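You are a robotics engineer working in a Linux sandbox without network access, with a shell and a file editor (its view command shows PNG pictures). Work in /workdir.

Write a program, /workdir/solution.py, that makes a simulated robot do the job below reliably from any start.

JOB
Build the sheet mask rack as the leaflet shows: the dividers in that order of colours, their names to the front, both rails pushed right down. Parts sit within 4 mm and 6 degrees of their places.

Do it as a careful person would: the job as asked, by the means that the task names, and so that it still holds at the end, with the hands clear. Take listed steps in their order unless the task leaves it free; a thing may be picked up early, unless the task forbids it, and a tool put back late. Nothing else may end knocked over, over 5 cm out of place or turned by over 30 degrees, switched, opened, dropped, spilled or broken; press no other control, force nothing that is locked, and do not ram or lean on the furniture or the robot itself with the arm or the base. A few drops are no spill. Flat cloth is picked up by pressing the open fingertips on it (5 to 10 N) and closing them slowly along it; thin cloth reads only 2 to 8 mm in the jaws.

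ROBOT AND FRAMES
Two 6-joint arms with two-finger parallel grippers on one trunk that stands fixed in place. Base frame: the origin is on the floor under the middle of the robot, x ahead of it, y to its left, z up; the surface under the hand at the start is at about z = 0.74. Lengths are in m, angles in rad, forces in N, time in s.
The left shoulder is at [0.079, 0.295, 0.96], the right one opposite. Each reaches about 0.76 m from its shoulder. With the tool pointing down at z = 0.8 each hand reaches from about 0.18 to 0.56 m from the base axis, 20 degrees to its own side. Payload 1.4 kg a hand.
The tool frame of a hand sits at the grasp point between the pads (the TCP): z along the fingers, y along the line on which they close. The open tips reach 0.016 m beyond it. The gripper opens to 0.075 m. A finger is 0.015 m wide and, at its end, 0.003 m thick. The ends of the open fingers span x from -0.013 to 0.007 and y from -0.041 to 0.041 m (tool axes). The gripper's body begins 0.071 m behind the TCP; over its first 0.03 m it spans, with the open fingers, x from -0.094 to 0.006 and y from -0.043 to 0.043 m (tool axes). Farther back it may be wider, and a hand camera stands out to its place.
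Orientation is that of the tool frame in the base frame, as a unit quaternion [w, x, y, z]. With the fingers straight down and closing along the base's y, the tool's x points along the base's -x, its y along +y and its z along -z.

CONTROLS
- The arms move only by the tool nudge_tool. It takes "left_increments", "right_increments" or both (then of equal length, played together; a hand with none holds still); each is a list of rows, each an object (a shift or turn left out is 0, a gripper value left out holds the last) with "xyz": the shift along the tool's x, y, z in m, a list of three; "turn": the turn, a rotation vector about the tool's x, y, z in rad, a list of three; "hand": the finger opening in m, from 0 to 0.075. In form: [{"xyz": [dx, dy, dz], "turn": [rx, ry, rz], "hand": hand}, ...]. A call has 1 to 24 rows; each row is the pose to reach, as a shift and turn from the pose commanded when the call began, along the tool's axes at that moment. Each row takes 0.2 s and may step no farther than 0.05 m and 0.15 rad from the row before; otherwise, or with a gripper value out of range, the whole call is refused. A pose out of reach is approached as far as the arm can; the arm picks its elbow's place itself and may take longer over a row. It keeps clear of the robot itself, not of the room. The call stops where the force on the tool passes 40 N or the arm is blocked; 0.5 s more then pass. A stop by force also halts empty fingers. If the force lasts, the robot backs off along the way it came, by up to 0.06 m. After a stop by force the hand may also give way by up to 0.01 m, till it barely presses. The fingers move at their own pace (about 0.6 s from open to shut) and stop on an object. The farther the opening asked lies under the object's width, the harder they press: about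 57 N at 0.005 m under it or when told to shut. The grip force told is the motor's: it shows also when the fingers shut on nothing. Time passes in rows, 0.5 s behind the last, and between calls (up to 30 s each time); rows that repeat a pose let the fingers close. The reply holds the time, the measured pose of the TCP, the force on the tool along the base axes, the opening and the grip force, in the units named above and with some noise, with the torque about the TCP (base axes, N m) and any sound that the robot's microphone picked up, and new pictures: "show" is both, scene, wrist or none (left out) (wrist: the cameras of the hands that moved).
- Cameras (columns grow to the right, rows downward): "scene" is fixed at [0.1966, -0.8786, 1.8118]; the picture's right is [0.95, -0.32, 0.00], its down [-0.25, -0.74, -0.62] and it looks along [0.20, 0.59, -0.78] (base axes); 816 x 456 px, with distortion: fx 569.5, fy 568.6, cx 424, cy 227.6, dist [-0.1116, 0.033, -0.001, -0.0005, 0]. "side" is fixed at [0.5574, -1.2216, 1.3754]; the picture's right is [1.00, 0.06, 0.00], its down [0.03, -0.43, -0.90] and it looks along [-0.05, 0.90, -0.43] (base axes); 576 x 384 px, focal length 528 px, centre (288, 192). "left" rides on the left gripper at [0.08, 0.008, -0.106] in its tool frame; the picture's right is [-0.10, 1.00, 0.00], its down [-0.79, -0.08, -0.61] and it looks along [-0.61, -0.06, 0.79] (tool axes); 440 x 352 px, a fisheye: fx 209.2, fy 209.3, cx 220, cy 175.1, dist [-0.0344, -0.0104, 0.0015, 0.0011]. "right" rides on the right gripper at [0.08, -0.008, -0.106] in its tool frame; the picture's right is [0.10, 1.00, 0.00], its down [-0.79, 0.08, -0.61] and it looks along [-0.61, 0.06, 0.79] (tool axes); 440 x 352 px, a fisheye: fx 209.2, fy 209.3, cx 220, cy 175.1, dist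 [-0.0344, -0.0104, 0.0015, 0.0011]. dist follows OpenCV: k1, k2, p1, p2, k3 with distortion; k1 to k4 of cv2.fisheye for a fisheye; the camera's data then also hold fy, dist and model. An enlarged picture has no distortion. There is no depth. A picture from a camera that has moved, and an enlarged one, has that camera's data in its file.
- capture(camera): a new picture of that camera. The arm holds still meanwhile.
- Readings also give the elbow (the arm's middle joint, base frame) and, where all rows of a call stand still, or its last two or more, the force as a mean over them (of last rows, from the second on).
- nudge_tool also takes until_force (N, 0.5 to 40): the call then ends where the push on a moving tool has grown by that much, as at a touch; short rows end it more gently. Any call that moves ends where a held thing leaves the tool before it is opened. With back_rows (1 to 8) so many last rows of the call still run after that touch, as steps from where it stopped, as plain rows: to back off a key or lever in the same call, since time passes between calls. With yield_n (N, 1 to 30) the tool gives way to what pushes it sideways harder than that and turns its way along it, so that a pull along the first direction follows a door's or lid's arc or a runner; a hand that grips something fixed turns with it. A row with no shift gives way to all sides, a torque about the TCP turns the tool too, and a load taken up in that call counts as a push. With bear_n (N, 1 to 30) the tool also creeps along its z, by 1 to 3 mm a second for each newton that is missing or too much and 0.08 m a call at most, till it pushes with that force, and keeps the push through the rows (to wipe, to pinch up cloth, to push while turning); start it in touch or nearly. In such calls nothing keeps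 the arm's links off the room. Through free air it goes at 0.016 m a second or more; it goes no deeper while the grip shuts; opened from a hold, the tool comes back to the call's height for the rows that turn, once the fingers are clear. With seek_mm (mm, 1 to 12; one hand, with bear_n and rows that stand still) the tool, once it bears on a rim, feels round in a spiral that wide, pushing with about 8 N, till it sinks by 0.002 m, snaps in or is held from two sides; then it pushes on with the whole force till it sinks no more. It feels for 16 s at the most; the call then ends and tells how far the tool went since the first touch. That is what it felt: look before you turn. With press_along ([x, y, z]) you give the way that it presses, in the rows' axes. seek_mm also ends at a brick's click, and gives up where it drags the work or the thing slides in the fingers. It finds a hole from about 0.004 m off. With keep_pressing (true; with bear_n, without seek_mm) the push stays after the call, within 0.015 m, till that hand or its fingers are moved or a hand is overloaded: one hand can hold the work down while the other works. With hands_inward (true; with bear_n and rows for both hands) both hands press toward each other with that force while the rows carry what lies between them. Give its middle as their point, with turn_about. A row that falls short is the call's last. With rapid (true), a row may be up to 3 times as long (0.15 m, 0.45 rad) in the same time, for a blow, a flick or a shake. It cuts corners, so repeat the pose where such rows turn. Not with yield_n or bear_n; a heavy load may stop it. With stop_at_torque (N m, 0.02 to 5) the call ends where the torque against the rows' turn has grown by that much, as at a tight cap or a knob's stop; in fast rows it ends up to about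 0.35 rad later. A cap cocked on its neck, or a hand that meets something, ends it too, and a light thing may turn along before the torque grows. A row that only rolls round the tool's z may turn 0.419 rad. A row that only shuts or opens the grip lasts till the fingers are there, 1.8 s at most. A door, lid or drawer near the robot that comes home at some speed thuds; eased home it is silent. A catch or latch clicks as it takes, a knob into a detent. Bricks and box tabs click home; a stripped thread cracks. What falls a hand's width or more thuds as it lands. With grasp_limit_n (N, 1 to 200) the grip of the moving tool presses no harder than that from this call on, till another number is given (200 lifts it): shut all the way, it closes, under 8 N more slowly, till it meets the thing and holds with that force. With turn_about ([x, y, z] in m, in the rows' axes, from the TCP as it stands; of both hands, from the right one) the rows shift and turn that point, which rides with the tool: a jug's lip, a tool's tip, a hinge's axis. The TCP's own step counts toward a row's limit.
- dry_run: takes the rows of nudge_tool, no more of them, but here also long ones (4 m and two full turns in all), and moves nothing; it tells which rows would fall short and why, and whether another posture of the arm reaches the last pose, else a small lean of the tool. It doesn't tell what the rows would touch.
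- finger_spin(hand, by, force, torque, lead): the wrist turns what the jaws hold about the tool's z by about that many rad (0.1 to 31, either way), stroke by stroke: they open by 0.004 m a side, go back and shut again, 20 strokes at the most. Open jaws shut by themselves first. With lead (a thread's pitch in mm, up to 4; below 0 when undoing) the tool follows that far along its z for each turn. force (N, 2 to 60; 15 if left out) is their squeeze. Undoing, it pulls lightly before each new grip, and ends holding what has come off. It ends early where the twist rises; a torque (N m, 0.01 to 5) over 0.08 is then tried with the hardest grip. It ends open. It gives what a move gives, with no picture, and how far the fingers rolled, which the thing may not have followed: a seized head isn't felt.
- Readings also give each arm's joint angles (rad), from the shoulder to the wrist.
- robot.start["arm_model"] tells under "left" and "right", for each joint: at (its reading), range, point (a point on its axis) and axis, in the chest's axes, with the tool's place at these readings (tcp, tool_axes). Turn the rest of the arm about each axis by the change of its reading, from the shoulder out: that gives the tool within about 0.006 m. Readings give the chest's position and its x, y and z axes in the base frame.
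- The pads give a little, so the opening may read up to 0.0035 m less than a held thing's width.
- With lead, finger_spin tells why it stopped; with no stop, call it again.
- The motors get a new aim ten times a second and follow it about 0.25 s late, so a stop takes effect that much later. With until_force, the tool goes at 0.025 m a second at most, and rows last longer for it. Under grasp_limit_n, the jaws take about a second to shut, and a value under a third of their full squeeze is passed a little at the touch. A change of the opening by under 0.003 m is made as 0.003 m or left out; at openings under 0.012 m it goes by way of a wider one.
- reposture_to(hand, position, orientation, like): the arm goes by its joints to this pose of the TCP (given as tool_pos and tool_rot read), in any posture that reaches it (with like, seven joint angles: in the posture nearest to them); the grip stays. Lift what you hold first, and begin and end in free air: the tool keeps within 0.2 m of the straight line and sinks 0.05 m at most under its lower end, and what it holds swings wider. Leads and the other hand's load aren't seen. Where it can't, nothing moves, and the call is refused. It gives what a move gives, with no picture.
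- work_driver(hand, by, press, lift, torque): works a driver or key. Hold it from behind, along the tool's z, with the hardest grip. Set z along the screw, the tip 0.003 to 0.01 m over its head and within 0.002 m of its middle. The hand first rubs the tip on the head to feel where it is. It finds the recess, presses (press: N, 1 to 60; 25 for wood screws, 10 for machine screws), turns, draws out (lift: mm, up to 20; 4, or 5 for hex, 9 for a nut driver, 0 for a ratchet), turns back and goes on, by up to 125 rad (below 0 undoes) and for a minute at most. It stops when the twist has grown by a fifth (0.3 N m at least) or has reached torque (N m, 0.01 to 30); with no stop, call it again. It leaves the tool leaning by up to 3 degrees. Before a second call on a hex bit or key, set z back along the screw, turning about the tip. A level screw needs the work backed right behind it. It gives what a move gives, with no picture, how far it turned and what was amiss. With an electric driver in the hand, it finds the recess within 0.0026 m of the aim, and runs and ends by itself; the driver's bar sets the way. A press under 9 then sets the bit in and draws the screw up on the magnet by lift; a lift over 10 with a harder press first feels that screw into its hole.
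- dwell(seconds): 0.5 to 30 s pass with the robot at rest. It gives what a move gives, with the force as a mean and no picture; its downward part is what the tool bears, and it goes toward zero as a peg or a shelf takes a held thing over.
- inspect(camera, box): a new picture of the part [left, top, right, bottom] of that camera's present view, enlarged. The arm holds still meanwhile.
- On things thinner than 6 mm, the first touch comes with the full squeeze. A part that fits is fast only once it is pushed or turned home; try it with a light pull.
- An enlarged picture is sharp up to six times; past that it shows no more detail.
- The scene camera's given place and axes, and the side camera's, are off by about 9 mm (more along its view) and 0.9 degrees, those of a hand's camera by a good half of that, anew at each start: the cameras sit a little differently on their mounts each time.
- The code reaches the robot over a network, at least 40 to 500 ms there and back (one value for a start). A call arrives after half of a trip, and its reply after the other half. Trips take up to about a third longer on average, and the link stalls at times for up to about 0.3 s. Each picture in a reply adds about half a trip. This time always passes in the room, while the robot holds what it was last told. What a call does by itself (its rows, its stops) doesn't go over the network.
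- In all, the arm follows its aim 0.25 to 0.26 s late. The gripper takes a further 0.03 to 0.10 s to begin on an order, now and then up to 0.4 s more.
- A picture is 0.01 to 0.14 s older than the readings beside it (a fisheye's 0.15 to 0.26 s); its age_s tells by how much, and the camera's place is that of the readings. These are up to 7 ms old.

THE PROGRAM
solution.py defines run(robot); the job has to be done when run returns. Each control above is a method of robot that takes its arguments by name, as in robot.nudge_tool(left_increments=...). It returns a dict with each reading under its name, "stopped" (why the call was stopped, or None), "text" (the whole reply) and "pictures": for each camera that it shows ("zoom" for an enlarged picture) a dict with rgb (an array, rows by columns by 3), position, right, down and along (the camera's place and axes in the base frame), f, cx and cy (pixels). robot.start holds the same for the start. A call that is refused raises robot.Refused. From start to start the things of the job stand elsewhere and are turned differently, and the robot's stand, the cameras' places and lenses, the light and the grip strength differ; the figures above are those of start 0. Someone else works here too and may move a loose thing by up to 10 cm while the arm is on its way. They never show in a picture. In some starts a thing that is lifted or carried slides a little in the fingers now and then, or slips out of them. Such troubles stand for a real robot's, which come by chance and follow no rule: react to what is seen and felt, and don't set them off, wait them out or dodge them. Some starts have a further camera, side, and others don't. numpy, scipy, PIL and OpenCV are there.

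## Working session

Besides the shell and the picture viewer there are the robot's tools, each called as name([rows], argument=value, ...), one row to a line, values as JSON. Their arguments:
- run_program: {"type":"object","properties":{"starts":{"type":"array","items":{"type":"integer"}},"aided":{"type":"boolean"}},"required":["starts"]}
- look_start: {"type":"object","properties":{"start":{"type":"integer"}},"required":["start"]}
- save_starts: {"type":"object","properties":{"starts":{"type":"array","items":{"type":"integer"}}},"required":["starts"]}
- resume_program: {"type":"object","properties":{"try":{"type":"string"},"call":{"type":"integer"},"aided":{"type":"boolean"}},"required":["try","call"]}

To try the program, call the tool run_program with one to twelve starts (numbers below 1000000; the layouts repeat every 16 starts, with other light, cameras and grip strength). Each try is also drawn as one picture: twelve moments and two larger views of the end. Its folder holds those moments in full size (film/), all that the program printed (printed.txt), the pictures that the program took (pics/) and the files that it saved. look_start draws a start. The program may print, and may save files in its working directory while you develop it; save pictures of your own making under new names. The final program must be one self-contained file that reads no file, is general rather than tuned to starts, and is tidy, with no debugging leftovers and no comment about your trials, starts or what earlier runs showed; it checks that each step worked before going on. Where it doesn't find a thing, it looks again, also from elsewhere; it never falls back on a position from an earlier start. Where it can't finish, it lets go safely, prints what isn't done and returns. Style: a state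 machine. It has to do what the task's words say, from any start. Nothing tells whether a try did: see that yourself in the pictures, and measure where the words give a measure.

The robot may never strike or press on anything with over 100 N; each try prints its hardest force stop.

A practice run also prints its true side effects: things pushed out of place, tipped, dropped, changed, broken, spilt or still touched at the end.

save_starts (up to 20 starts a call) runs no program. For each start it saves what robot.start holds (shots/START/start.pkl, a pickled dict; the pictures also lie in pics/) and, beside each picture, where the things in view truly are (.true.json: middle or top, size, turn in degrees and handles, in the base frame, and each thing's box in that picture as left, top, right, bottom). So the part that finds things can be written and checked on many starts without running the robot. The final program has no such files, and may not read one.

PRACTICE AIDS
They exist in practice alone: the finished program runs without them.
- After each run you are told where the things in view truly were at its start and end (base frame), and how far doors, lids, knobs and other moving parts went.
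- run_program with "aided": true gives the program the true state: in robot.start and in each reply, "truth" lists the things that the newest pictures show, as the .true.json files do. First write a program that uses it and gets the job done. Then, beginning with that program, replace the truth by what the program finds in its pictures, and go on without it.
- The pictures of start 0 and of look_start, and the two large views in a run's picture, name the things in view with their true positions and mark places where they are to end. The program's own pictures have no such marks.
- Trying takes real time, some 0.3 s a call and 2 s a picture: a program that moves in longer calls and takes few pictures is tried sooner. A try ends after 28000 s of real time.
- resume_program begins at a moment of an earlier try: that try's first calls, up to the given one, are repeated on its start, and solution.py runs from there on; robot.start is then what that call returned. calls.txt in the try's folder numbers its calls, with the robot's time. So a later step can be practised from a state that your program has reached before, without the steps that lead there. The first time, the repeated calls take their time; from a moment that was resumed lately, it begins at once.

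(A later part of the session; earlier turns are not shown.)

```bash
cd /workdir && ls && wc -l src/*.py && cat src/a_geometry.py src/b_shapes.py
```

```text
_lib.py
dv.py
exp
ik2.py
kin.py
mont.py
mounts.pkl
pics
pj.py
reach.py
reach2.py
runs
shots
solution.py
src
start0
t1.py
t10.py
t2.py
t3.py
t4.py
t5.py
t6.py
t7.pkl
t7.py
t8.py
t9.py
ut.py
v
vz.py
   74 src/a_geometry.py
  223 src/b_shapes.py
  241 src/c_vision.py
  192 src/d_arm.py
  189 src/e_cell.py
  158 src/f_planner.py
 1077 total
"""Builds the sheet mask rack.

The hand cameras keep a model of the table up to date by fitting the parts' edges to their
pictures. The right hand sets every part while the left hand watches from the side; parts from
the left tray are handed over first. Every part's frame has x to the back, y to the left, z up.
"""
import itertools

import cv2
import numpy as np
from scipy.optimize import linear_sum_assignment
from scipy.spatial.transform import Rotation

MM = 0.001
DEG = np.pi / 180
EX, EY, EZ = np.eye(3)
TABLE = 0.74


# ---------------------------------------------------------------------------------- geometry

def frame(position=(0, 0, 0), turn=(0, 0, 0)):
    """The pose with this position and rotation vector."""
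    pose = np.eye(4)
    pose[:3, :3] = Rotation.from_rotvec(turn).as_matrix()
    pose[:3, 3] = position
    return pose


def from_axes(position, *axes):
    u, _, vt = np.linalg.svd(np.column_stack(axes))
    pose = frame(position)
    pose[:3, :3] = u @ vt
    return pose


def invert(pose):
    return np.linalg.inv(pose)


def transform(pose, points):
    """Points through one pose, or through each of a stack of poses."""
    points = np.asarray(points, float)
    origin = pose[..., :3, 3] if points.ndim == 1 else pose[..., None, :3, 3]
    return points @ np.swapaxes(pose[..., :3, :3], -1, -2) + origin


def difference(a, b):
    """Shift and turn that lead from pose a to pose b, along a's axes."""
    step = invert(a) @ b
    return np.r_[step[:3, 3], Rotation.from_matrix(step[:3, :3]).as_rotvec()]


def moved(pose, step):
    return pose @ frame(step[:3], step[3:])


def shifted(pose, shift):
    """The pose shifted along the room's axes."""
    return frame(shift) @ pose


def unit(vectors):
    return vectors / np.maximum(np.linalg.norm(vectors, axis=-1, keepdims=True), 1e-12)


def spread(shift, turn):
    """Six standard deviations, given in millimetres and degrees."""
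    return np.r_[np.broadcast_to(shift, 3) * MM, np.broadcast_to(turn, 3) * DEG]


def tool_pose(position, heading, lean):
    """Fingers down, the camera's side towards heading, the tips swung away from it by lean."""
    return frame(position, EZ * heading) @ frame(turn=EY * lean) @ frame(turn=EX * np.pi)


# ------------------------------------------------------------------------------------ shapes

OUTLINE, DARK, SEAM = range(3)
EDGE_STEP = 4 * MM


def box_distance(points, low, high):
    beyond = np.maximum(np.multiply(low, MM) - points, points - np.multiply(high, MM))
    return np.linalg.norm(np.maximum(beyond, 0), axis=-1) + np.minimum(beyond.max(-1), 0)


def rod_distance(points, a, b, radius):
    along = b - a
    share = np.clip(((points - a) * along).sum(-1) / (along * along).sum(-1), 0, 1)
    return np.linalg.norm(points - a - share[..., None] * along, axis=-1) - radius


def lattice(*axes):
    return np.array(list(itertools.product(*axes)), float)


class Shape:
    """A rigid form: edges to look for, a signed distance and points on its surface.

    Measures are given in millimetres and kept in metres.
    """

    def __init__(self, low, high):
        self.low, self.high = np.multiply(low, MM), np.multiply(high, MM)
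        self.edges = np.zeros((0, 14))
        self.surface = self.face = np.zeros((0, 3))

    def add_edge(self, a, b, face, other_face, kind=OUTLINE, weight=1.0):
        a, b = np.multiply(a, MM), np.multiply(b, MM)
        length = np.linalg.norm(b - a)
        count = max(1, round(length / EDGE_STEP))
        points = a + (np.arange(count)[:, None] + 0.5) / count * (b - a)
        rest = np.r_[(b - a) / count, face, other_face, kind, weight]
        self.edges = np.vstack([self.edges, np.c_[points, np.tile(rest, (count, 1))]])

    def add_loop(self, corners, face, kind=OUTLINE, weight=1.0, inward=False):
        """The edges round a face; the corners run anticlockwise about the face's normal."""
        corners = np.asarray(corners, float)
        for a, b in zip(corners, np.roll(corners, -1, 0)):
            side = unit(np.cross(b - a, face))
            self.add_edge(a, b, face, -side if inward else side, kind, weight)


class Board(Shape):
    """A flat part: an outline in y and z, with a thickness along x."""

    CELL, BORDER = 0.5, 30

    def __init__(self, outline, thickness):
        self.outline = outline = np.array(outline, float)
        half = thickness / 2
        super().__init__([-half, *outline.min(0)], [half, *outline.max(0)])
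        self.add_loop(np.insert(outline, 0, half, 1), EX)
        self.add_loop(np.insert(outline, 0, -half, 1)[::-1], -EX)
        sides = unit(np.cross(np.insert(np.roll(outline, -1, 0) - outline, 0, 0, 1), EX))
        for corner, before, after in zip(outline, np.roll(sides, 1, 0), sides):
            if np.cross(before, after)[0] > 0.5:
                self.add_edge([-half, *corner], [half, *corner], before, after)
        self.origin = outline.min(0) - self.BORDER
        mask = np.zeros(((np.ptp(outline, axis=0) + 2 * self.BORDER) / self.CELL).astype(int)[::-1], np.uint8)
        cv2.fillPoly(mask, [np.round((outline - self.origin) / self.CELL).astype(np.int32)], 1)
        outside, inside = (cv2.distanceTransform(m, cv2.DIST_L2, 5) for m in (1 - mask, mask))
        self.field = (outside - inside + 0.5) * self.CELL * MM
        grid = lattice([0], np.arange(-96, 97, 12) * MM, np.arange(6, 135, 12) * MM)
        rim = self.edges[self.edges[:, 6] > 0.9, :3][::2] * [0, 1, 1]
        self.face = grid[self.face_distance(grid) < -2 * MM]
        self.surface = np.vstack([rim, self.face])

    def face_distance(self, points):
        cell = (points[..., 1:] / MM - self.origin) / self.CELL
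        index = np.clip(np.round(cell), 0, np.array(self.field.shape[::-1]) - 1).astype(int)
        return self.field[index[..., 1], index[..., 0]] + np.abs(cell - index).max(-1).round() * self.CELL * MM

    def distance(self, points):
        return np.maximum(np.abs(points[..., 0]) - self.high[0], self.face_distance(points))


def plate_shape(shoulder, tab=None):
    side = [(79, 0), (79, 70), (73, 70), (73, 62), (60, 62), (60, 68), (58, 72),
            (58, shoulder - 4), (54, shoulder)]
    top = [] if tab is None else [(tab + 19, shoulder), (tab + 17, shoulder + 18),
                                  (tab - 17, shoulder + 18), (tab - 19, shoulder)]
    return Board(side + top + [(-y, z) for y, z in side[::-1]], 4)


GROOVES = np.arange(84, -85, -28)
BASE_TOP = 23 * MM


def rail_shape():
    notch = [(-5.3, 0), (-2.35, 4.5), (-2.35, 11), (2.35, 11), (2.35, 4.5), (5.3, 0)]
    teeth = [(y + dy, z) for y in GROOVES[::-1] for dy, z in notch]
    return Board([(-97, 0)] + teeth + [(97, 0), (97, 23), (-97, 23)], 12)


class BaseShape(Shape):
    def __init__(self):
        super().__init__([-104, -90, 0], [104, 90, 23])
        corners = np.array([(104, 90), (-104, 90), (-104, -90), (104, -90)])
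        self.add_loop(np.insert(corners, 2, 23, 1), EZ, weight=1.5)
        self.add_loop(np.insert(corners, 2, 0, 1)[::-1], -EZ, weight=0.5)
        for x, side in itertools.product(GROOVES, (-1, 1)):
            wall = x + side * 2.35
            self.add_edge([wall, -78, 21.5], [wall, 78, 21.5], EZ, -side * EX, DARK, 0.7)
            self.add_edge([x - 2, side * 80, 21.5], [x + 2, side * 80, 21.5], EZ, -side * EY, DARK, 2)
        self.surface = lattice(np.linspace(-104, 104, 12), np.linspace(-90, 90, 10), [23]) * MM
        self.face = lattice(GROOVES[1:] + 14, range(-70, 71, 20), [23]) * MM

    def distance(self, points):
        return box_distance(points, [-104, -90, -50], [104, 90, 21.4])


SLOTS = (105, 60, 15, -30)
TRAY_FLOOR = 4 * MM


class TrayShape(Shape):
    def __init__(self):
        super().__init__([-140, -115, 0], [140, 115, 20])
        self.add_loop(self.ring(0, 12), EZ)
        self.add_loop(self.ring(3, 12), EZ, SEAM, 0.5, inward=True)
        self.add_loop(self.ring(0, 0)[::-1], -EZ, weight=0.5)
        self.surface = self.edges[self.edges[:, 12] == SEAM, :3][::3]
        self.face = lattice(range(-125, 126, 25), [-100, -85, -55, 55, 85, 100], [4]) * MM

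    @staticmethod
    def ring(inset, height, radius=12):
        angles = np.radians(np.repeat([0, 90, 180, 270], 3) + np.tile([0, 45, 90], 4))
        centres = np.repeat([(1, 1), (-1, 1), (-1, -1), (1, -1)], 3, 0) * [140 - radius, 115 - radius]
        return np.insert(centres + (radius - inset) * np.c_[np.cos(angles), np.sin(angles)], 2, height, 1)

    def distance(self, points):
        dish = np.maximum(box_distance(points, [-139, -114, -50], [139, 114, 12]),
                          -box_distance(points, [-137, -112, 4], [137, 112, 90]))
        return np.minimum(dish, box_distance(points, [-38, -45, 0], [113, 45, 20]))


class FingerShape(Shape):
    """One finger, its pad at y = 0 and its back on the given side."""

    PROFILE = np.array([(-96, -55), (-75, -51), (-57, -43), (-45, -32), (-5, 16)])
    BACK = np.array([(-53, 25.5), (-15, 8), (16, 3.3)])

    def __init__(self, side):
        super().__init__([-96, min(0, 26 * side), -64], [7, max(0, 26 * side), 16])
        self.side = side
        outline = [([6, 0.8, 14.7], [6, 2.2, 14.7], -EZ, 6), ([6, 2.35, 13], [7, 6.4, -13], -EY, 1.5),
                   ([7, 6.4, -13], [8.5, 20.8, -50], -EY, 0.7), ([-9, -0.4, 13], [-48, 1.9, -30], EY, 0.5)]
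        mirror = np.array([1, side, 1])
        for a, b, dark_side, weight in outline:
            self.add_edge(a * mirror, b * mirror, unit(EX - EZ), dark_side * mirror, DARK, weight)
        profile = np.vstack([self.PROFILE, [(-25, -8), (7, 16), (7, -15), (7, -53)]])
        thickness = np.interp(profile[:, 1], *self.BACK.T)
        self.surface = np.vstack([np.insert(profile, 1, y, 1) for y in (0, side * thickness)]) * MM

    def distance(self, points):
        x, y, z = np.moveaxis(points / MM, -1, 0)
        profile = np.maximum.reduce([x - 7, -96 - x, z - 16, -64 - z,
                                     0.7 * (z - np.interp(x, *self.PROFILE.T))])
        across = np.maximum(-self.side * y, 0.92 * (self.side * y - np.interp(z, *self.BACK.T)))
        return np.maximum(profile, across) * MM


class PalmShape(Shape):
    """The gripper's body with its motors and the camera on its stalk."""

    RODS = np.array([[-44, 0, -100, -44, 0, -175], [-20, 0, -126, 80, 0, -126],
                     [89, -3, -121, 89, 3, -121]]).reshape(3, 2, 3) * MM
    RADII = np.array([33, 6, 17]) * MM

    def __init__(self):
        super().__init__([-96, -42, -208], [106, 42, -64])
        self.surface = np.vstack([lattice([-96, -44, 7], [-42, 0, 42], [-88, -64]),
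                                  lattice([-72, -16], [-20, 20], [-120, -155, -190]),
                                  lattice([77, 103], [-15, 15], [-135, -108]),
                                  [(20, 0, -126), (50, 0, -126)]]) * MM

    def distance(self, points):
        rods = [rod_distance(points, a, b, radius) for (a, b), radius in zip(self.RODS, self.RADII)]
        return np.minimum.reduce(rods + [box_distance(points, [-96, -42, -88], [7, 42, -64])])


GRIPPER = (FingerShape, PalmShape)


class Body:
    """A thing of the model, placed relative to the body that carries it."""

    def __init__(self, name, shape=None, colour=None, parent=None, local=np.eye(4)):
        self.name, self.shape, self.colour = name, shape, colour
        self.parent, self.local = parent, local

    @property
    def pose(self):
        return self.local if self.parent is None else self.parent.pose @ self.local

    def attach(self, parent):
        self.local = self.pose if parent is None else invert(parent.pose) @ self.pose
        self.parent = parent

    def rides_on(self, body):
        return self is body or (self.parent is not None and self.parent.rides_on(body))

    def blocks(self, eye, points, margin):
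        """Which of the points this body hides from the eye."""
        into = invert(self.pose)
        eye = transform(into, eye)
        rays = transform(into, points) - eye
        rays[rays == 0] = 1e-9
        near, far = (self.shape.low - margin - eye) / rays, (self.shape.high + margin - eye) / rays
        enter = np.maximum(np.minimum(near, far).max(1), 0.04 / np.linalg.norm(rays, axis=1))
        leave = np.minimum(np.maximum(near, far).min(1), 1 - 2 * MM / np.linalg.norm(rays, axis=1))
        hit = enter < leave
        steps = np.linspace(enter[hit], leave[hit], 8 if isinstance(self.shape, Board) else 24)
        hit[hit] = (self.shape.distance(eye + steps[..., None] * rays[hit]) < margin).any(0)
        return hit
```

```bash
cd /workdir && cat src/c_vision.py src/d_arm.py
```

```text
# ------------------------------------------------------------------------------------ vision

# The stretch of log chroma (red over green, blue over both) that each colour covers from its
# palest to its fullest, and the darkest and brightest it gets.
COLOURS = {
    "white": ((0.02, -0.05), (0.07, -0.17), 45, 255),
    "grey": ((0.03, -0.10), (0.08, -0.20), 45, 255),
    "wood": ((0.17, -0.38), (0.30, -0.75), 25, 255),
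    "olive": ((0.12, -0.28), (0.28, -0.85), 0, 95),
    "honey": ((0.18, -0.65), (0.30, -1.90), 15, 255),
    "pomegranate": ((0.24, -0.14), (0.90, -0.08), 15, 255),
    "aloe": ((-0.12, -0.22), (-1.10, -0.32), 10, 255),
    "cucumber": ((-0.14, -0.10), (-1.50, 0.58), 10, 255),
    "blueberry": ((0.00, 0.05), (-0.35, 0.85), 10, 255),
}


def likeness(rgb, colour):
    """From 0 to 1: how much each pixel is of that colour."""
    if colour is None:
        return np.ones(rgb.shape[:-1])
    pale, full, darkest, brightest = COLOURS[colour]
    red, green, blue = np.moveaxis(np.log(rgb + 6), -1, 0)
    chroma = np.stack([red - green, blue - (red + green) / 2], -1)
    miss = rod_distance(chroma, np.array(pale), np.array(full), 0)
    tolerance = 0.07 + 0.12 * np.linalg.norm(chroma - COLOURS["white"][1], axis=-1)
    light = rgb.mean(-1)
    outside = np.maximum(np.maximum(darkest - light, light - brightest), 0)
    return np.exp(-(miss / tolerance) ** 2 - (outside / 20) ** 2)


class View:
    """One picture, taken by a camera of the model."""

    def __init__(self, picture, camera):
        self.camera = camera
        self.rgb = cv2.GaussianBlur(picture["rgb"].astype(np.float32), (0, 0), 0.7)
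        self.size = np.array(self.rgb.shape[1::-1])
        self.focal = np.array([picture["f"], picture.get("fy", picture["f"])])
        self.centre = np.array([picture["cx"], picture["cy"]])
        self.bend = picture.get("dist")

    def project(self, points):
        """The pixels of points in the room; what the lens cannot see lands far outside."""
        local = transform(invert(self.camera.pose), points)
        off_axis = np.maximum(np.linalg.norm(local[..., :2], axis=-1), 1e-9)
        angle = np.arctan2(off_axis, local[..., 2])
        if self.bend is None:
            radius = np.tan(np.minimum(angle, 1.5))
        else:
            radius = angle * np.polyval([*self.bend[::-1], 1], angle ** 2) + 10 * (angle > 1.03)
        return local[..., :2] * (radius / off_axis)[..., None] * self.focal + self.centre

    def contains(self, pixels, border=2):
        return ((pixels > border) & (pixels < self.size - 1 - border)).all(-1)

    def sample(self, pixels, image=None):
        return cv2.remap(self.rgb if image is None else image, pixels.astype(np.float32), None,
                         cv2.INTER_LINEAR, borderMode=cv2.BORDER_REPLICATE)

    def hidden(self, points, bodies, owner=None):
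        eye = self.camera.pose[:3, 3]
        hidden = np.zeros(len(points), bool)
        for body in bodies:
            gripper = isinstance(body.shape, GRIPPER)
            margin = -0.4 * MM if body is owner else 1.5 * MM if gripper else 0.0
            hidden[~hidden] = body.blocks(eye, points[~hidden], margin)
        return hidden


class Traces:
    """Points on the model's edges in one view, and the picture's edges that lie across them."""

    KEPT = 6

    def __init__(self, view, body, bodies):
        self.view, self.body = view, body
        pose, edges = body.pose, body.shape.edges
        points = transform(pose, edges[:, :3])
        step, face, other = (edges[:, i:i + 3] @ pose[:3, :3].T for i in (3, 6, 9))
        sight = unit(view.camera.pose[:3, 3] - points)
        facing, other_facing = (face * sight).sum(1), (other * sight).sum(1)
        pixels = view.project(points)
        kind = edges[:, 12]
        keep = np.where(kind == OUTLINE, np.maximum(facing, other_facing) > 0, facing > 0.3)
        keep &= view.contains(pixels, 4)
        keep[keep] = ~view.hidden(points[keep], bodies, body)
        self.kind = np.where((kind == OUTLINE) & (np.minimum(facing, other_facing) > 0), SEAM, kind)[keep]
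        self.points, self.pixels = points[keep], pixels[keep]
        slopes = np.stack([view.project(self.points + axis * 1e-5) - self.pixels for axis in np.eye(3)], -1) / 1e-5
        along = np.einsum("nij,nj->ni", slopes, step[keep])
        outward = np.where(kind[:, None] == DARK, other, face + other)[keep]
        self.across = unit(along[:, ::-1] * [1, -1])
        self.across *= np.sign(np.einsum("ni,nij,nj->n", self.across, slopes, outward) + 1e-9)[:, None]
        self.slope = np.einsum("ni,nij->nj", self.across, slopes)
        self.weight = edges[keep, 13] * np.minimum(np.linalg.norm(along, axis=1) / 6, 1)
        self.weight *= np.where(self.kind == SEAM, 0.4, 1)

    def leverage(self, body):
        """Pixels across the edges for each of the body's six motions."""
        sign = int(self.body.rides_on(body)) - int(self.view.camera.rides_on(body))
        pose = body.pose
        moment = np.cross(self.points - pose[:3, 3], self.slope)
        return sign * np.hstack([self.slope @ pose[:3, :3], moment @ pose[:3, :3]])

    def search(self, reach):
        """The offsets and strengths of the best picture edges within reach of each point."""
        taps = np.arange(-reach - 4, reach + 5)
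        line = self.pixels[:, None] + taps[:, None] * self.across[:, None]
        along = self.across[:, None, ::-1] * [1, -1]
        rgb = sum(self.view.sample(line + k * along) for k in (-1.5, 0, 1.5)) / 3
        change = rgb[:, 5:-3] - rgb[:, 3:-5]
        steep = np.where(self.kind[:, None] == DARK, np.maximum(-change.mean(2), 0),
                         np.sqrt((change ** 2).mean(2)))
        contrast = np.maximum(steep - 1.5, 0) / (rgb[:, 4:-4].mean(2) + 15)
        like = likeness(rgb, self.body.colour)
        inner, outer = like[:, 2:-6], like[:, 7:-1]
        strength = contrast / (contrast + 0.07) * np.select(
            [self.kind[:, None] == OUTLINE, self.kind[:, None] == SEAM],
            [(0.45 + 0.55 * inner) * (1 - 0.4 * outer), 0.45 + 0.55 * np.minimum(inner, outer)],
            contrast / (contrast + 0.1) * 1.3)
        before, here, after = steep[:, :-2], steep[:, 1:-1], steep[:, 2:]
        peak = (here > before) & (here >= after) & self.view.contains(line[:, 5:-5])
        offsets = taps[5:-5] + 0.5 * (after - before) / np.maximum(2 * here - before - after, 1e-6) * peak
        strength = strength[:, 1:-1] * peak
        best = np.argsort(-strength * (1 - 0.3 * np.abs(offsets) / reach), axis=1)[:, :self.KEPT]
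        return np.take_along_axis(offsets, best, 1), np.take_along_axis(strength, best, 1)


def agreement(offsets, strengths, shift, width):
    return strengths * np.exp(-0.5 * ((offsets - shift[:, None]) / width) ** 2)


def scatter_search(lever, weight, offsets, strengths, reach):
    """The motion (in standard deviations) that lays most edges right, by the cross-entropy method."""
    random = np.random.default_rng(0)
    bins = np.arange(-reach, reach + 1)
    gains, directions = np.linalg.eigh((lever * weight[:, None]).T @ lever / weight.sum())
    directions = directions[:, gains > 0.05]
    if not directions.size:
        return np.zeros(lever.shape[1])
    lever = (lever @ directions).astype(np.float32)
    mean, cover = np.zeros(directions.shape[1]), np.eye(directions.shape[1]) * 1.3
    for width in np.geomspace(max(reach / 7, 2), 1.5, 8):
        table = (strengths[..., None] * np.exp(-0.5 * ((offsets[..., None] - bins) / width) ** 2)).max(1)
        table[:, [0, -1]] = 0
        table = (table * weight[:, None]).astype(np.float32)
        trials = random.multivariate_normal(mean, cover, 500)
        trials[0] = mean
        index = np.clip(trials.astype(np.float32) @ lever.T + (reach + 0.5), 0, 2 * reach).astype(np.int32)
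        score = table.ravel()[index + np.arange(len(table)) * len(bins)].sum(1) / weight.sum()
        elite = trials[np.argsort(0.001 * (trials ** 2).sum(1) - score)[:40]]
        mean, cover = elite[:15].mean(0), 0.25 * cover + np.atleast_2d(np.cov(elite.T))
    return directions @ mean


def fit(views, bodies, targets, free, rough=True):
    """Moves the free bodies till the targets' edges lie on those of the pictures.

    free maps each body to the standard deviations of its six motions.
    """
    origin = {body: body.local for body in free}
    sigma = np.concatenate(list(free.values()))
    for first in (rough, False, False):
        traces = [Traces(view, target, bodies) for view in views for target in targets]
        traces = [trace for trace in traces if trace.weight.sum() > 0.1]
        if not traces:
            return
        lever = np.vstack([np.hstack([trace.leverage(body) for body in free]) for trace in traces]) * sigma
        weight = np.concatenate([trace.weight for trace in traces])
        reach = int(np.clip(2.5 * np.percentile(np.linalg.norm(lever, axis=1), 90), 8, 48)) if first else 8
        offsets, strengths = (np.vstack(part) for part in zip(*(trace.search(reach) for trace in traces)))
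        strayed = np.concatenate([difference(origin[body], body.local) for body in free]) / np.maximum(sigma, 1e-9)
        strayed[sigma == 0] = 0
        motion = scatter_search(lever, weight, offsets, strengths, reach) if first else np.zeros(len(sigma))
        for width in (3, 2.5, 2, 1.5, 1.2, 1, 1) if first else (1.5, 1.2, 1, 0.9, 0.9):
            votes = agreement(offsets, strengths, lever @ motion, width)
            total = votes.sum(1)
            aim = (votes * offsets).sum(1) / (total + 1e-9)
            trust = weight * total / (total + 0.15) / width ** 2
            motion = np.linalg.solve((lever * trust[:, None]).T @ lever + np.eye(len(sigma)),
                                     lever.T @ (trust * aim) - strayed)
        for body, step in zip(free, (motion * sigma).reshape(-1, 6)):
            body.local = moved(body.local, step)


def support(views, bodies, targets):
    """How much of the targets' edges is in sight, and the share of it that the pictures bear out."""
    seen = matched = 0.0
    for view, target in itertools.product(views, targets):
        trace = Traces(view, target, bodies)
        if len(trace.weight):
            best = agreement(*trace.search(5), np.zeros(len(trace.weight)), 1.0).max(1)
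            seen += trace.weight.sum()
            matched += trace.weight @ np.minimum(best / 0.2, 1)
    return seen, matched / (seen + 2)


def sweep(view, body, bodies, plane, extent, turns, count=3):
    """The likeliest poses of a body that can slide and turn in the x-y plane of a pose.

    The picture is laid out on that plane and matched with the body's edges and colour there.
    """
    cell = 2 * MM
    into = invert(plane) @ body.pose
    edges = body.shape.edges
    points, steps = transform(into, edges[:, :3]), edges[:, 3:6] @ into[:3, :3].T
    flat = (np.abs(points[:, 2]) < 2.5 * MM) & (np.abs(steps[:, 2]) < 1 * MM)
    points, steps = points[flat, :2], steps[flat, :2]
    inside = transform(into, body.shape.face)[:, :2]
    half = int(np.linalg.norm(points, axis=1).max() / cell) + 3
    axes = [np.arange(-int(e / cell) - half, int(e / cell) + half + 1) * cell for e in extent]
    grid = transform(plane, np.stack([*np.meshgrid(*axes), np.zeros((len(axes[1]), len(axes[0])))], -1).reshape(-1, 3))
    pixels = view.project(grid)
    seen = view.contains(pixels)
    seen[seen] = ~view.hidden(grid[seen], [other for other in bodies if isinstance(other.shape, GRIPPER)])
    seen = cv2.erode(seen.reshape(len(axes[1]), -1).astype(np.float32), np.ones((3, 3)))
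    rgb = view.sample(pixels.reshape(*seen.shape, 2))
    dx, dy = (cv2.Sobel(rgb, -1, *order) / 4 / (rgb.mean(2, keepdims=True) + 15) for order in ((1, 0), (0, 1)))
    grain = ((dx + 1j * dy) ** 2).mean(2)
    grain /= np.abs(grain) + 0.08 ** 2
    maps = np.dstack([grain.real, grain.imag, likeness(rgb, body.colour) - 0.3]) * seen[..., None]
    maps = cv2.GaussianBlur(maps.astype(np.float32), (0, 0), 1.0)
    found = []
    for turn in turns:
        spin = frame(turn=EZ * turn)[:2, :2]
        model = -((steps @ spin.T) @ [1, 1j]) ** 2
        model /= np.abs(model) * len(model)
        template = np.zeros((2 * half + 1, 2 * half + 1, 3), np.float32)
        for channel, places, values in ((0, points, model.real), (1, points, model.imag), (2, inside, 0.5 / len(inside))):
            columns, rows = (np.round(places @ spin.T / cell).astype(int) + half).T
            np.add.at(template, (rows, columns, channel), values)
        _, score, _, (column, row) = cv2.minMaxLoc(cv2.matchTemplate(maps, template, cv2.TM_CCORR))
        found.append((score, axes[0][column + half], axes[1][row + half], turn))
    best = []
    for _, *place in sorted(found, reverse=True):
        if all((np.abs(np.subtract(place, other)) > [12 * MM, 12 * MM, 7 * DEG]).any() for other in best):
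            best.append(place)
    return [plane @ frame([x, y, 0], EZ * turn) @ into for x, y, turn in best[:count]]


# -------------------------------------------------------------------------------------- arms

class Setback(Exception):
    """A step did not work out; the part at hand is begun anew."""


class Kinematics:
    """Closed-form kinematics of one arm, for stacks of poses and of joint angles."""

    def __init__(self, start, side):
        model, used = start["arm_model"][side], [0, 1, 3, 4, 5, 6]
        chest = from_axes(start["chest position"], *start["chest axes"])
        self.zero, self.limits = np.array(model["at"])[used], np.array(model["range"])[used]
        self.points = transform(chest, np.array(model["point"])[used])
        self.axes = unit(np.array(model["axis"])[used] @ chest[:3, :3].T)
        self.tool = chest @ from_axes(model["tcp"], *model["tool_axes"])
        (tool,), (points,), (axes,) = self.forward(np.array([[0, 0, np.pi / 2, 0, np.pi / 2, 0]]))
        upper, fore = points[2] - points[1], points[3] - points[2]
        wrist = np.r_[points[4, :2], points[5, 2]]
        self.column = points[0, :2]
        self.shoulder = np.array([points[1, 0] - points[0, 0], points[1, 2]])
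        self.lengths = np.hypot(*upper[::2]), np.hypot(*fore[::2]), wrist[0] - points[3, 0]
        self.slopes = np.arctan2(upper[2], upper[0]), np.arctan2(fore[2], fore[0])
        self.signs = np.sign([axes[0, 2], axes[4, 2], axes[5, 0]])
        self.wrist = transform(invert(tool), wrist)

    def forward(self, joints):
        """The tool's poses, and a point on each joint's axis with that axis."""
        pose, points, axes = np.tile(np.eye(4), (len(joints), 1, 1)), [], []
        for angles, point, axis in zip((joints - self.zero).T, self.points, self.axes):
            points.append(transform(pose, point))
            axes.append(pose[:, :3, :3] @ axis)
            joint = np.tile(np.eye(4), (len(joints), 1, 1))
            joint[:, :3, :3] = Rotation.from_rotvec(angles[:, None] * axis).as_matrix()
            joint[:, :3, 3] = point - joint[:, :3, :3] @ point
            pose = pose @ joint
        return pose @ self.tool, np.stack(points, 1), np.stack(axes, 1)

    def inverse(self, poses):
        """Joint angles, and the reach that is left (below zero where a pose is out of reach)."""
        upper, fore, link = self.lengths
        wrist = transform(poses, self.wrist)
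        dx, dy = (wrist[:, :2] - self.column).T
        swing = np.arctan2(dy, dx)
        cos, sin = np.cos(swing), np.sin(swing)
        x, z = poses[:, :3, 0], poses[:, :3, 2]
        pitch = np.arctan2(z[:, 2], z[:, 0] * cos + z[:, 1] * sin)
        pitch -= 2 * np.pi * (pitch > np.pi / 2)
        out = np.hypot(dx, dy) - link * np.cos(pitch) - self.shoulder[0]
        up = wrist[:, 2] - link * np.sin(pitch) - self.shoulder[1]
        span = np.hypot(out, up)
        bend = np.arccos(np.clip((span ** 2 - upper ** 2 - fore ** 2) / (2 * upper * fore), -1, 1))
        lift = self.slopes[0] - np.arctan2(up, out) - np.arctan2(fore * np.sin(bend), upper + fore * np.cos(bend))
        elbow = bend - self.slopes[0] + self.slopes[1]
        sway = np.arcsin(np.clip(z[:, 1] * cos - z[:, 0] * sin, -1, 1))
        level = np.c_[np.sin(pitch) * cos, np.sin(pitch) * sin, -np.cos(pitch)]
        roll = np.arctan2((np.cross(level, x) * z).sum(1), (level * x).sum(1))
        joints = np.c_[self.signs[0] * swing, lift, np.pi / 2 + elbow, -pitch - lift - elbow,
                       np.pi / 2 + self.signs[1] * sway, self.signs[2] * roll]
        room = np.minimum(joints - self.limits[:, 0], self.limits[:, 1] - joints).min(1)
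        return joints, np.minimum(upper + fore - span, 0.25 * (room - 0.03))


class Arm:
    """One arm with its hand in the model. Poses are true ones: the readings' error is learnt."""

    # Offsets of the joints, their sag, and the model's place against the robot's frame.
    ERROR_SIZES = np.r_[np.array([1.5, 2, 2, 2, 2, 2, 0, 2, 2, 8, 4, 0]) * DEG, spread([10, 10, 4], [0.4, 0.4, 2.5])]
    LOOK_NOISE = spread(2, 0.5)

    def __init__(self, robot, side):
        self.robot, self.side = robot, side
        self.sign = 1 if side == "left" else -1
        self.kinematics = Kinematics(robot.start, side)
        self.hand = Body(side + " hand", PalmShape())
        self.fingers = [Body(side + " finger", FingerShape(s), parent=self.hand) for s in (-1, 1)]
        self.load = None
        self.lessons, self.last_look = [], None
        self.weights, self.cover = np.zeros(len(self.ERROR_SIZES)), np.eye(len(self.ERROR_SIZES))
        self.take_readings(robot.start)
        self.lens = robot.start["pictures"][side]
        mount = from_axes(*(self.lens[key] for key in ("position", "right", "down", "along")))
        self.camera = Body(side + " camera", parent=self.hand, local=invert(self.read) @ mount)

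    @property
    def pose(self):
        return self.hand.local

    def take_readings(self, reply):
        w, *xyz = reply[self.side + "_tool_rot"]
        self.read = frame(reply[self.side + "_tool_pos"], Rotation.from_quat([*xyz, w]).as_rotvec())
        self.width, self.force = reply[self.side + "_grip_width"], np.array(reply[self.side + "_force"])
        self.hand.local = self.offset(self.read[None], self.error(self.read[None]))[0]
        for finger in self.fingers:
            finger.local = frame(EY * finger.shape.side * self.width / 2)

    @staticmethod
    def offset(poses, errors):
        result = poses.copy()
        result[:, :3, 3] += errors[:, :3]
        result[:, :3, :3] = Rotation.from_rotvec(errors[:, 3:]).as_matrix() @ poses[:, :3, :3]
        return result

    def error_terms(self, poses):
        _, points, axes = self.kinematics.forward(self.kinematics.inverse(poses)[0])
        tip, mass = poses[:, None, :3, 3], transform(poses, [-0.044, 0, -0.12])[:, None]
        joints = np.concatenate([np.cross(axes, tip - points), axes], 2)
        sag = joints * (np.cross(mass - points, -EZ) * axes).sum(2)[..., None]
        place = np.tile(np.eye(6), (len(poses), 1, 1))
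        place[:, 3:, :3] = np.cross(np.eye(3), tip - [0.45, -0.1, TABLE])
        return np.swapaxes(np.concatenate([joints, sag, place], 1), 1, 2) * self.ERROR_SIZES

    def nearness(self, poses):
        """From 1 at the pose of the last look to 0 far from it."""
        if self.last_look is None:
            return np.zeros(len(poses))
        gap = poses[:, :3] - self.last_look[0][:3]
        return np.exp(-(gap[:, :, 3] ** 2).sum(1) / 0.15 ** 2 - (gap[:, :, :3] ** 2).sum((1, 2)) / 0.7 ** 2)

    def error(self, poses):
        rest = 0 if self.last_look is None else self.nearness(poses)[:, None] * self.last_look[1]
        return self.error_terms(poses) @ self.weights + rest

    def doubt(self):
        """How far the hand may be from where the model has it."""
        terms = self.error_terms(self.read[None])[0]
        variance = np.diag(terms @ self.cover @ terms.T) + 2 * self.LOOK_NOISE ** 2
        size = np.sqrt(variance.reshape(2, 3).mean(1)).repeat(3)
        return np.maximum(size * np.sqrt(1 - self.nearness(self.read[None])[0]), spread(1.5, 0.4))

    def learn(self):
        """Takes the hand's pose in the model, as a look has just found it, for the true one."""
        error = np.r_[self.pose[:3, 3] - self.read[:3, 3],
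                      Rotation.from_matrix(self.pose[:3, :3] @ self.read[:3, :3].T).as_rotvec()]
        terms = self.error_terms(self.read[None])[0]
        if self.nearness(self.read[None])[0] > 0.9:
            self.lessons.pop()
        self.lessons.append(np.c_[terms, error] / self.LOOK_NOISE[:, None])
        table = np.vstack(self.lessons[-25:])
        self.cover = np.linalg.inv(table[:, :-1].T @ table[:, :-1] + np.eye(len(self.weights)))
        self.weights = self.cover @ table[:, :-1].T @ table[:, -1]
        self.last_look = self.read, error - terms @ self.weights

    def as_read(self, poses):
        """What the readings will say when the hand truly is at these poses."""
        read = poses = np.array(poses)
        for _ in range(3):
            read = self.offset(poses, -self.error(read))
        return read

    def solve(self, poses):
        return self.kinematics.inverse(self.as_read(poses))

    def poses_at(self, joints):
        read = self.kinematics.forward(joints)[0]
        return self.offset(read, self.error(read))

    def rods(self, poses):
        """Ends and radii of the forearm and of the wrist's motors."""
        _, points, axes = self.kinematics.forward(self.kinematics.inverse(poses)[0])
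        wrist = transform(poses, self.kinematics.wrist)
        return [(points[:, 2], points[:, 3], 0.038),
                (points[:, 3] - 0.015 * axes[:, 3], points[:, 3] + 0.015 * axes[:, 3], 0.038),
                (wrist - 0.012 * axes[:, 4], wrist + 0.064 * axes[:, 4], 0.036)]

    def run(self, rows, **options):
        reply = self.robot.nudge_tool(**{self.side + "_increments": rows}, **options)
        self.take_readings(reply)
        return reply

    def move(self, *poses, pace=25 * MM, **options):
        """Goes through the poses in straight lines. Returns why it was stopped, if it was."""
        path = [self.read]
        for goal in self.as_read(poses):
            origin = path[-1]
            step = difference(origin, goal)
            count = max(1, int(np.ceil(max(np.linalg.norm(step[:3]) / pace, np.linalg.norm(step[3:]) / 0.11) - 0.05)))
            path += [moved(origin, step * (k + 1) / count) for k in range(count)]
        path = path[1:] + path[-1:]
        for first in range(0, len(path), 20):
            steps = [difference(self.read, pose) for pose in path[first:first + 20]]
            if np.linalg.norm(steps[0][:3]) > 0.048 or np.linalg.norm(steps[0][3:]) > 0.145:
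                return "fell behind"
            reply = self.run([{"xyz": step[:3].tolist(), "turn": step[3:].tolist()} for step in steps], **options)
            if reply["stopped"]:
                return reply["stopped"]
        return None

    def grip(self, opening):
        self.run([{"hand": float(opening)}] * 3)
```

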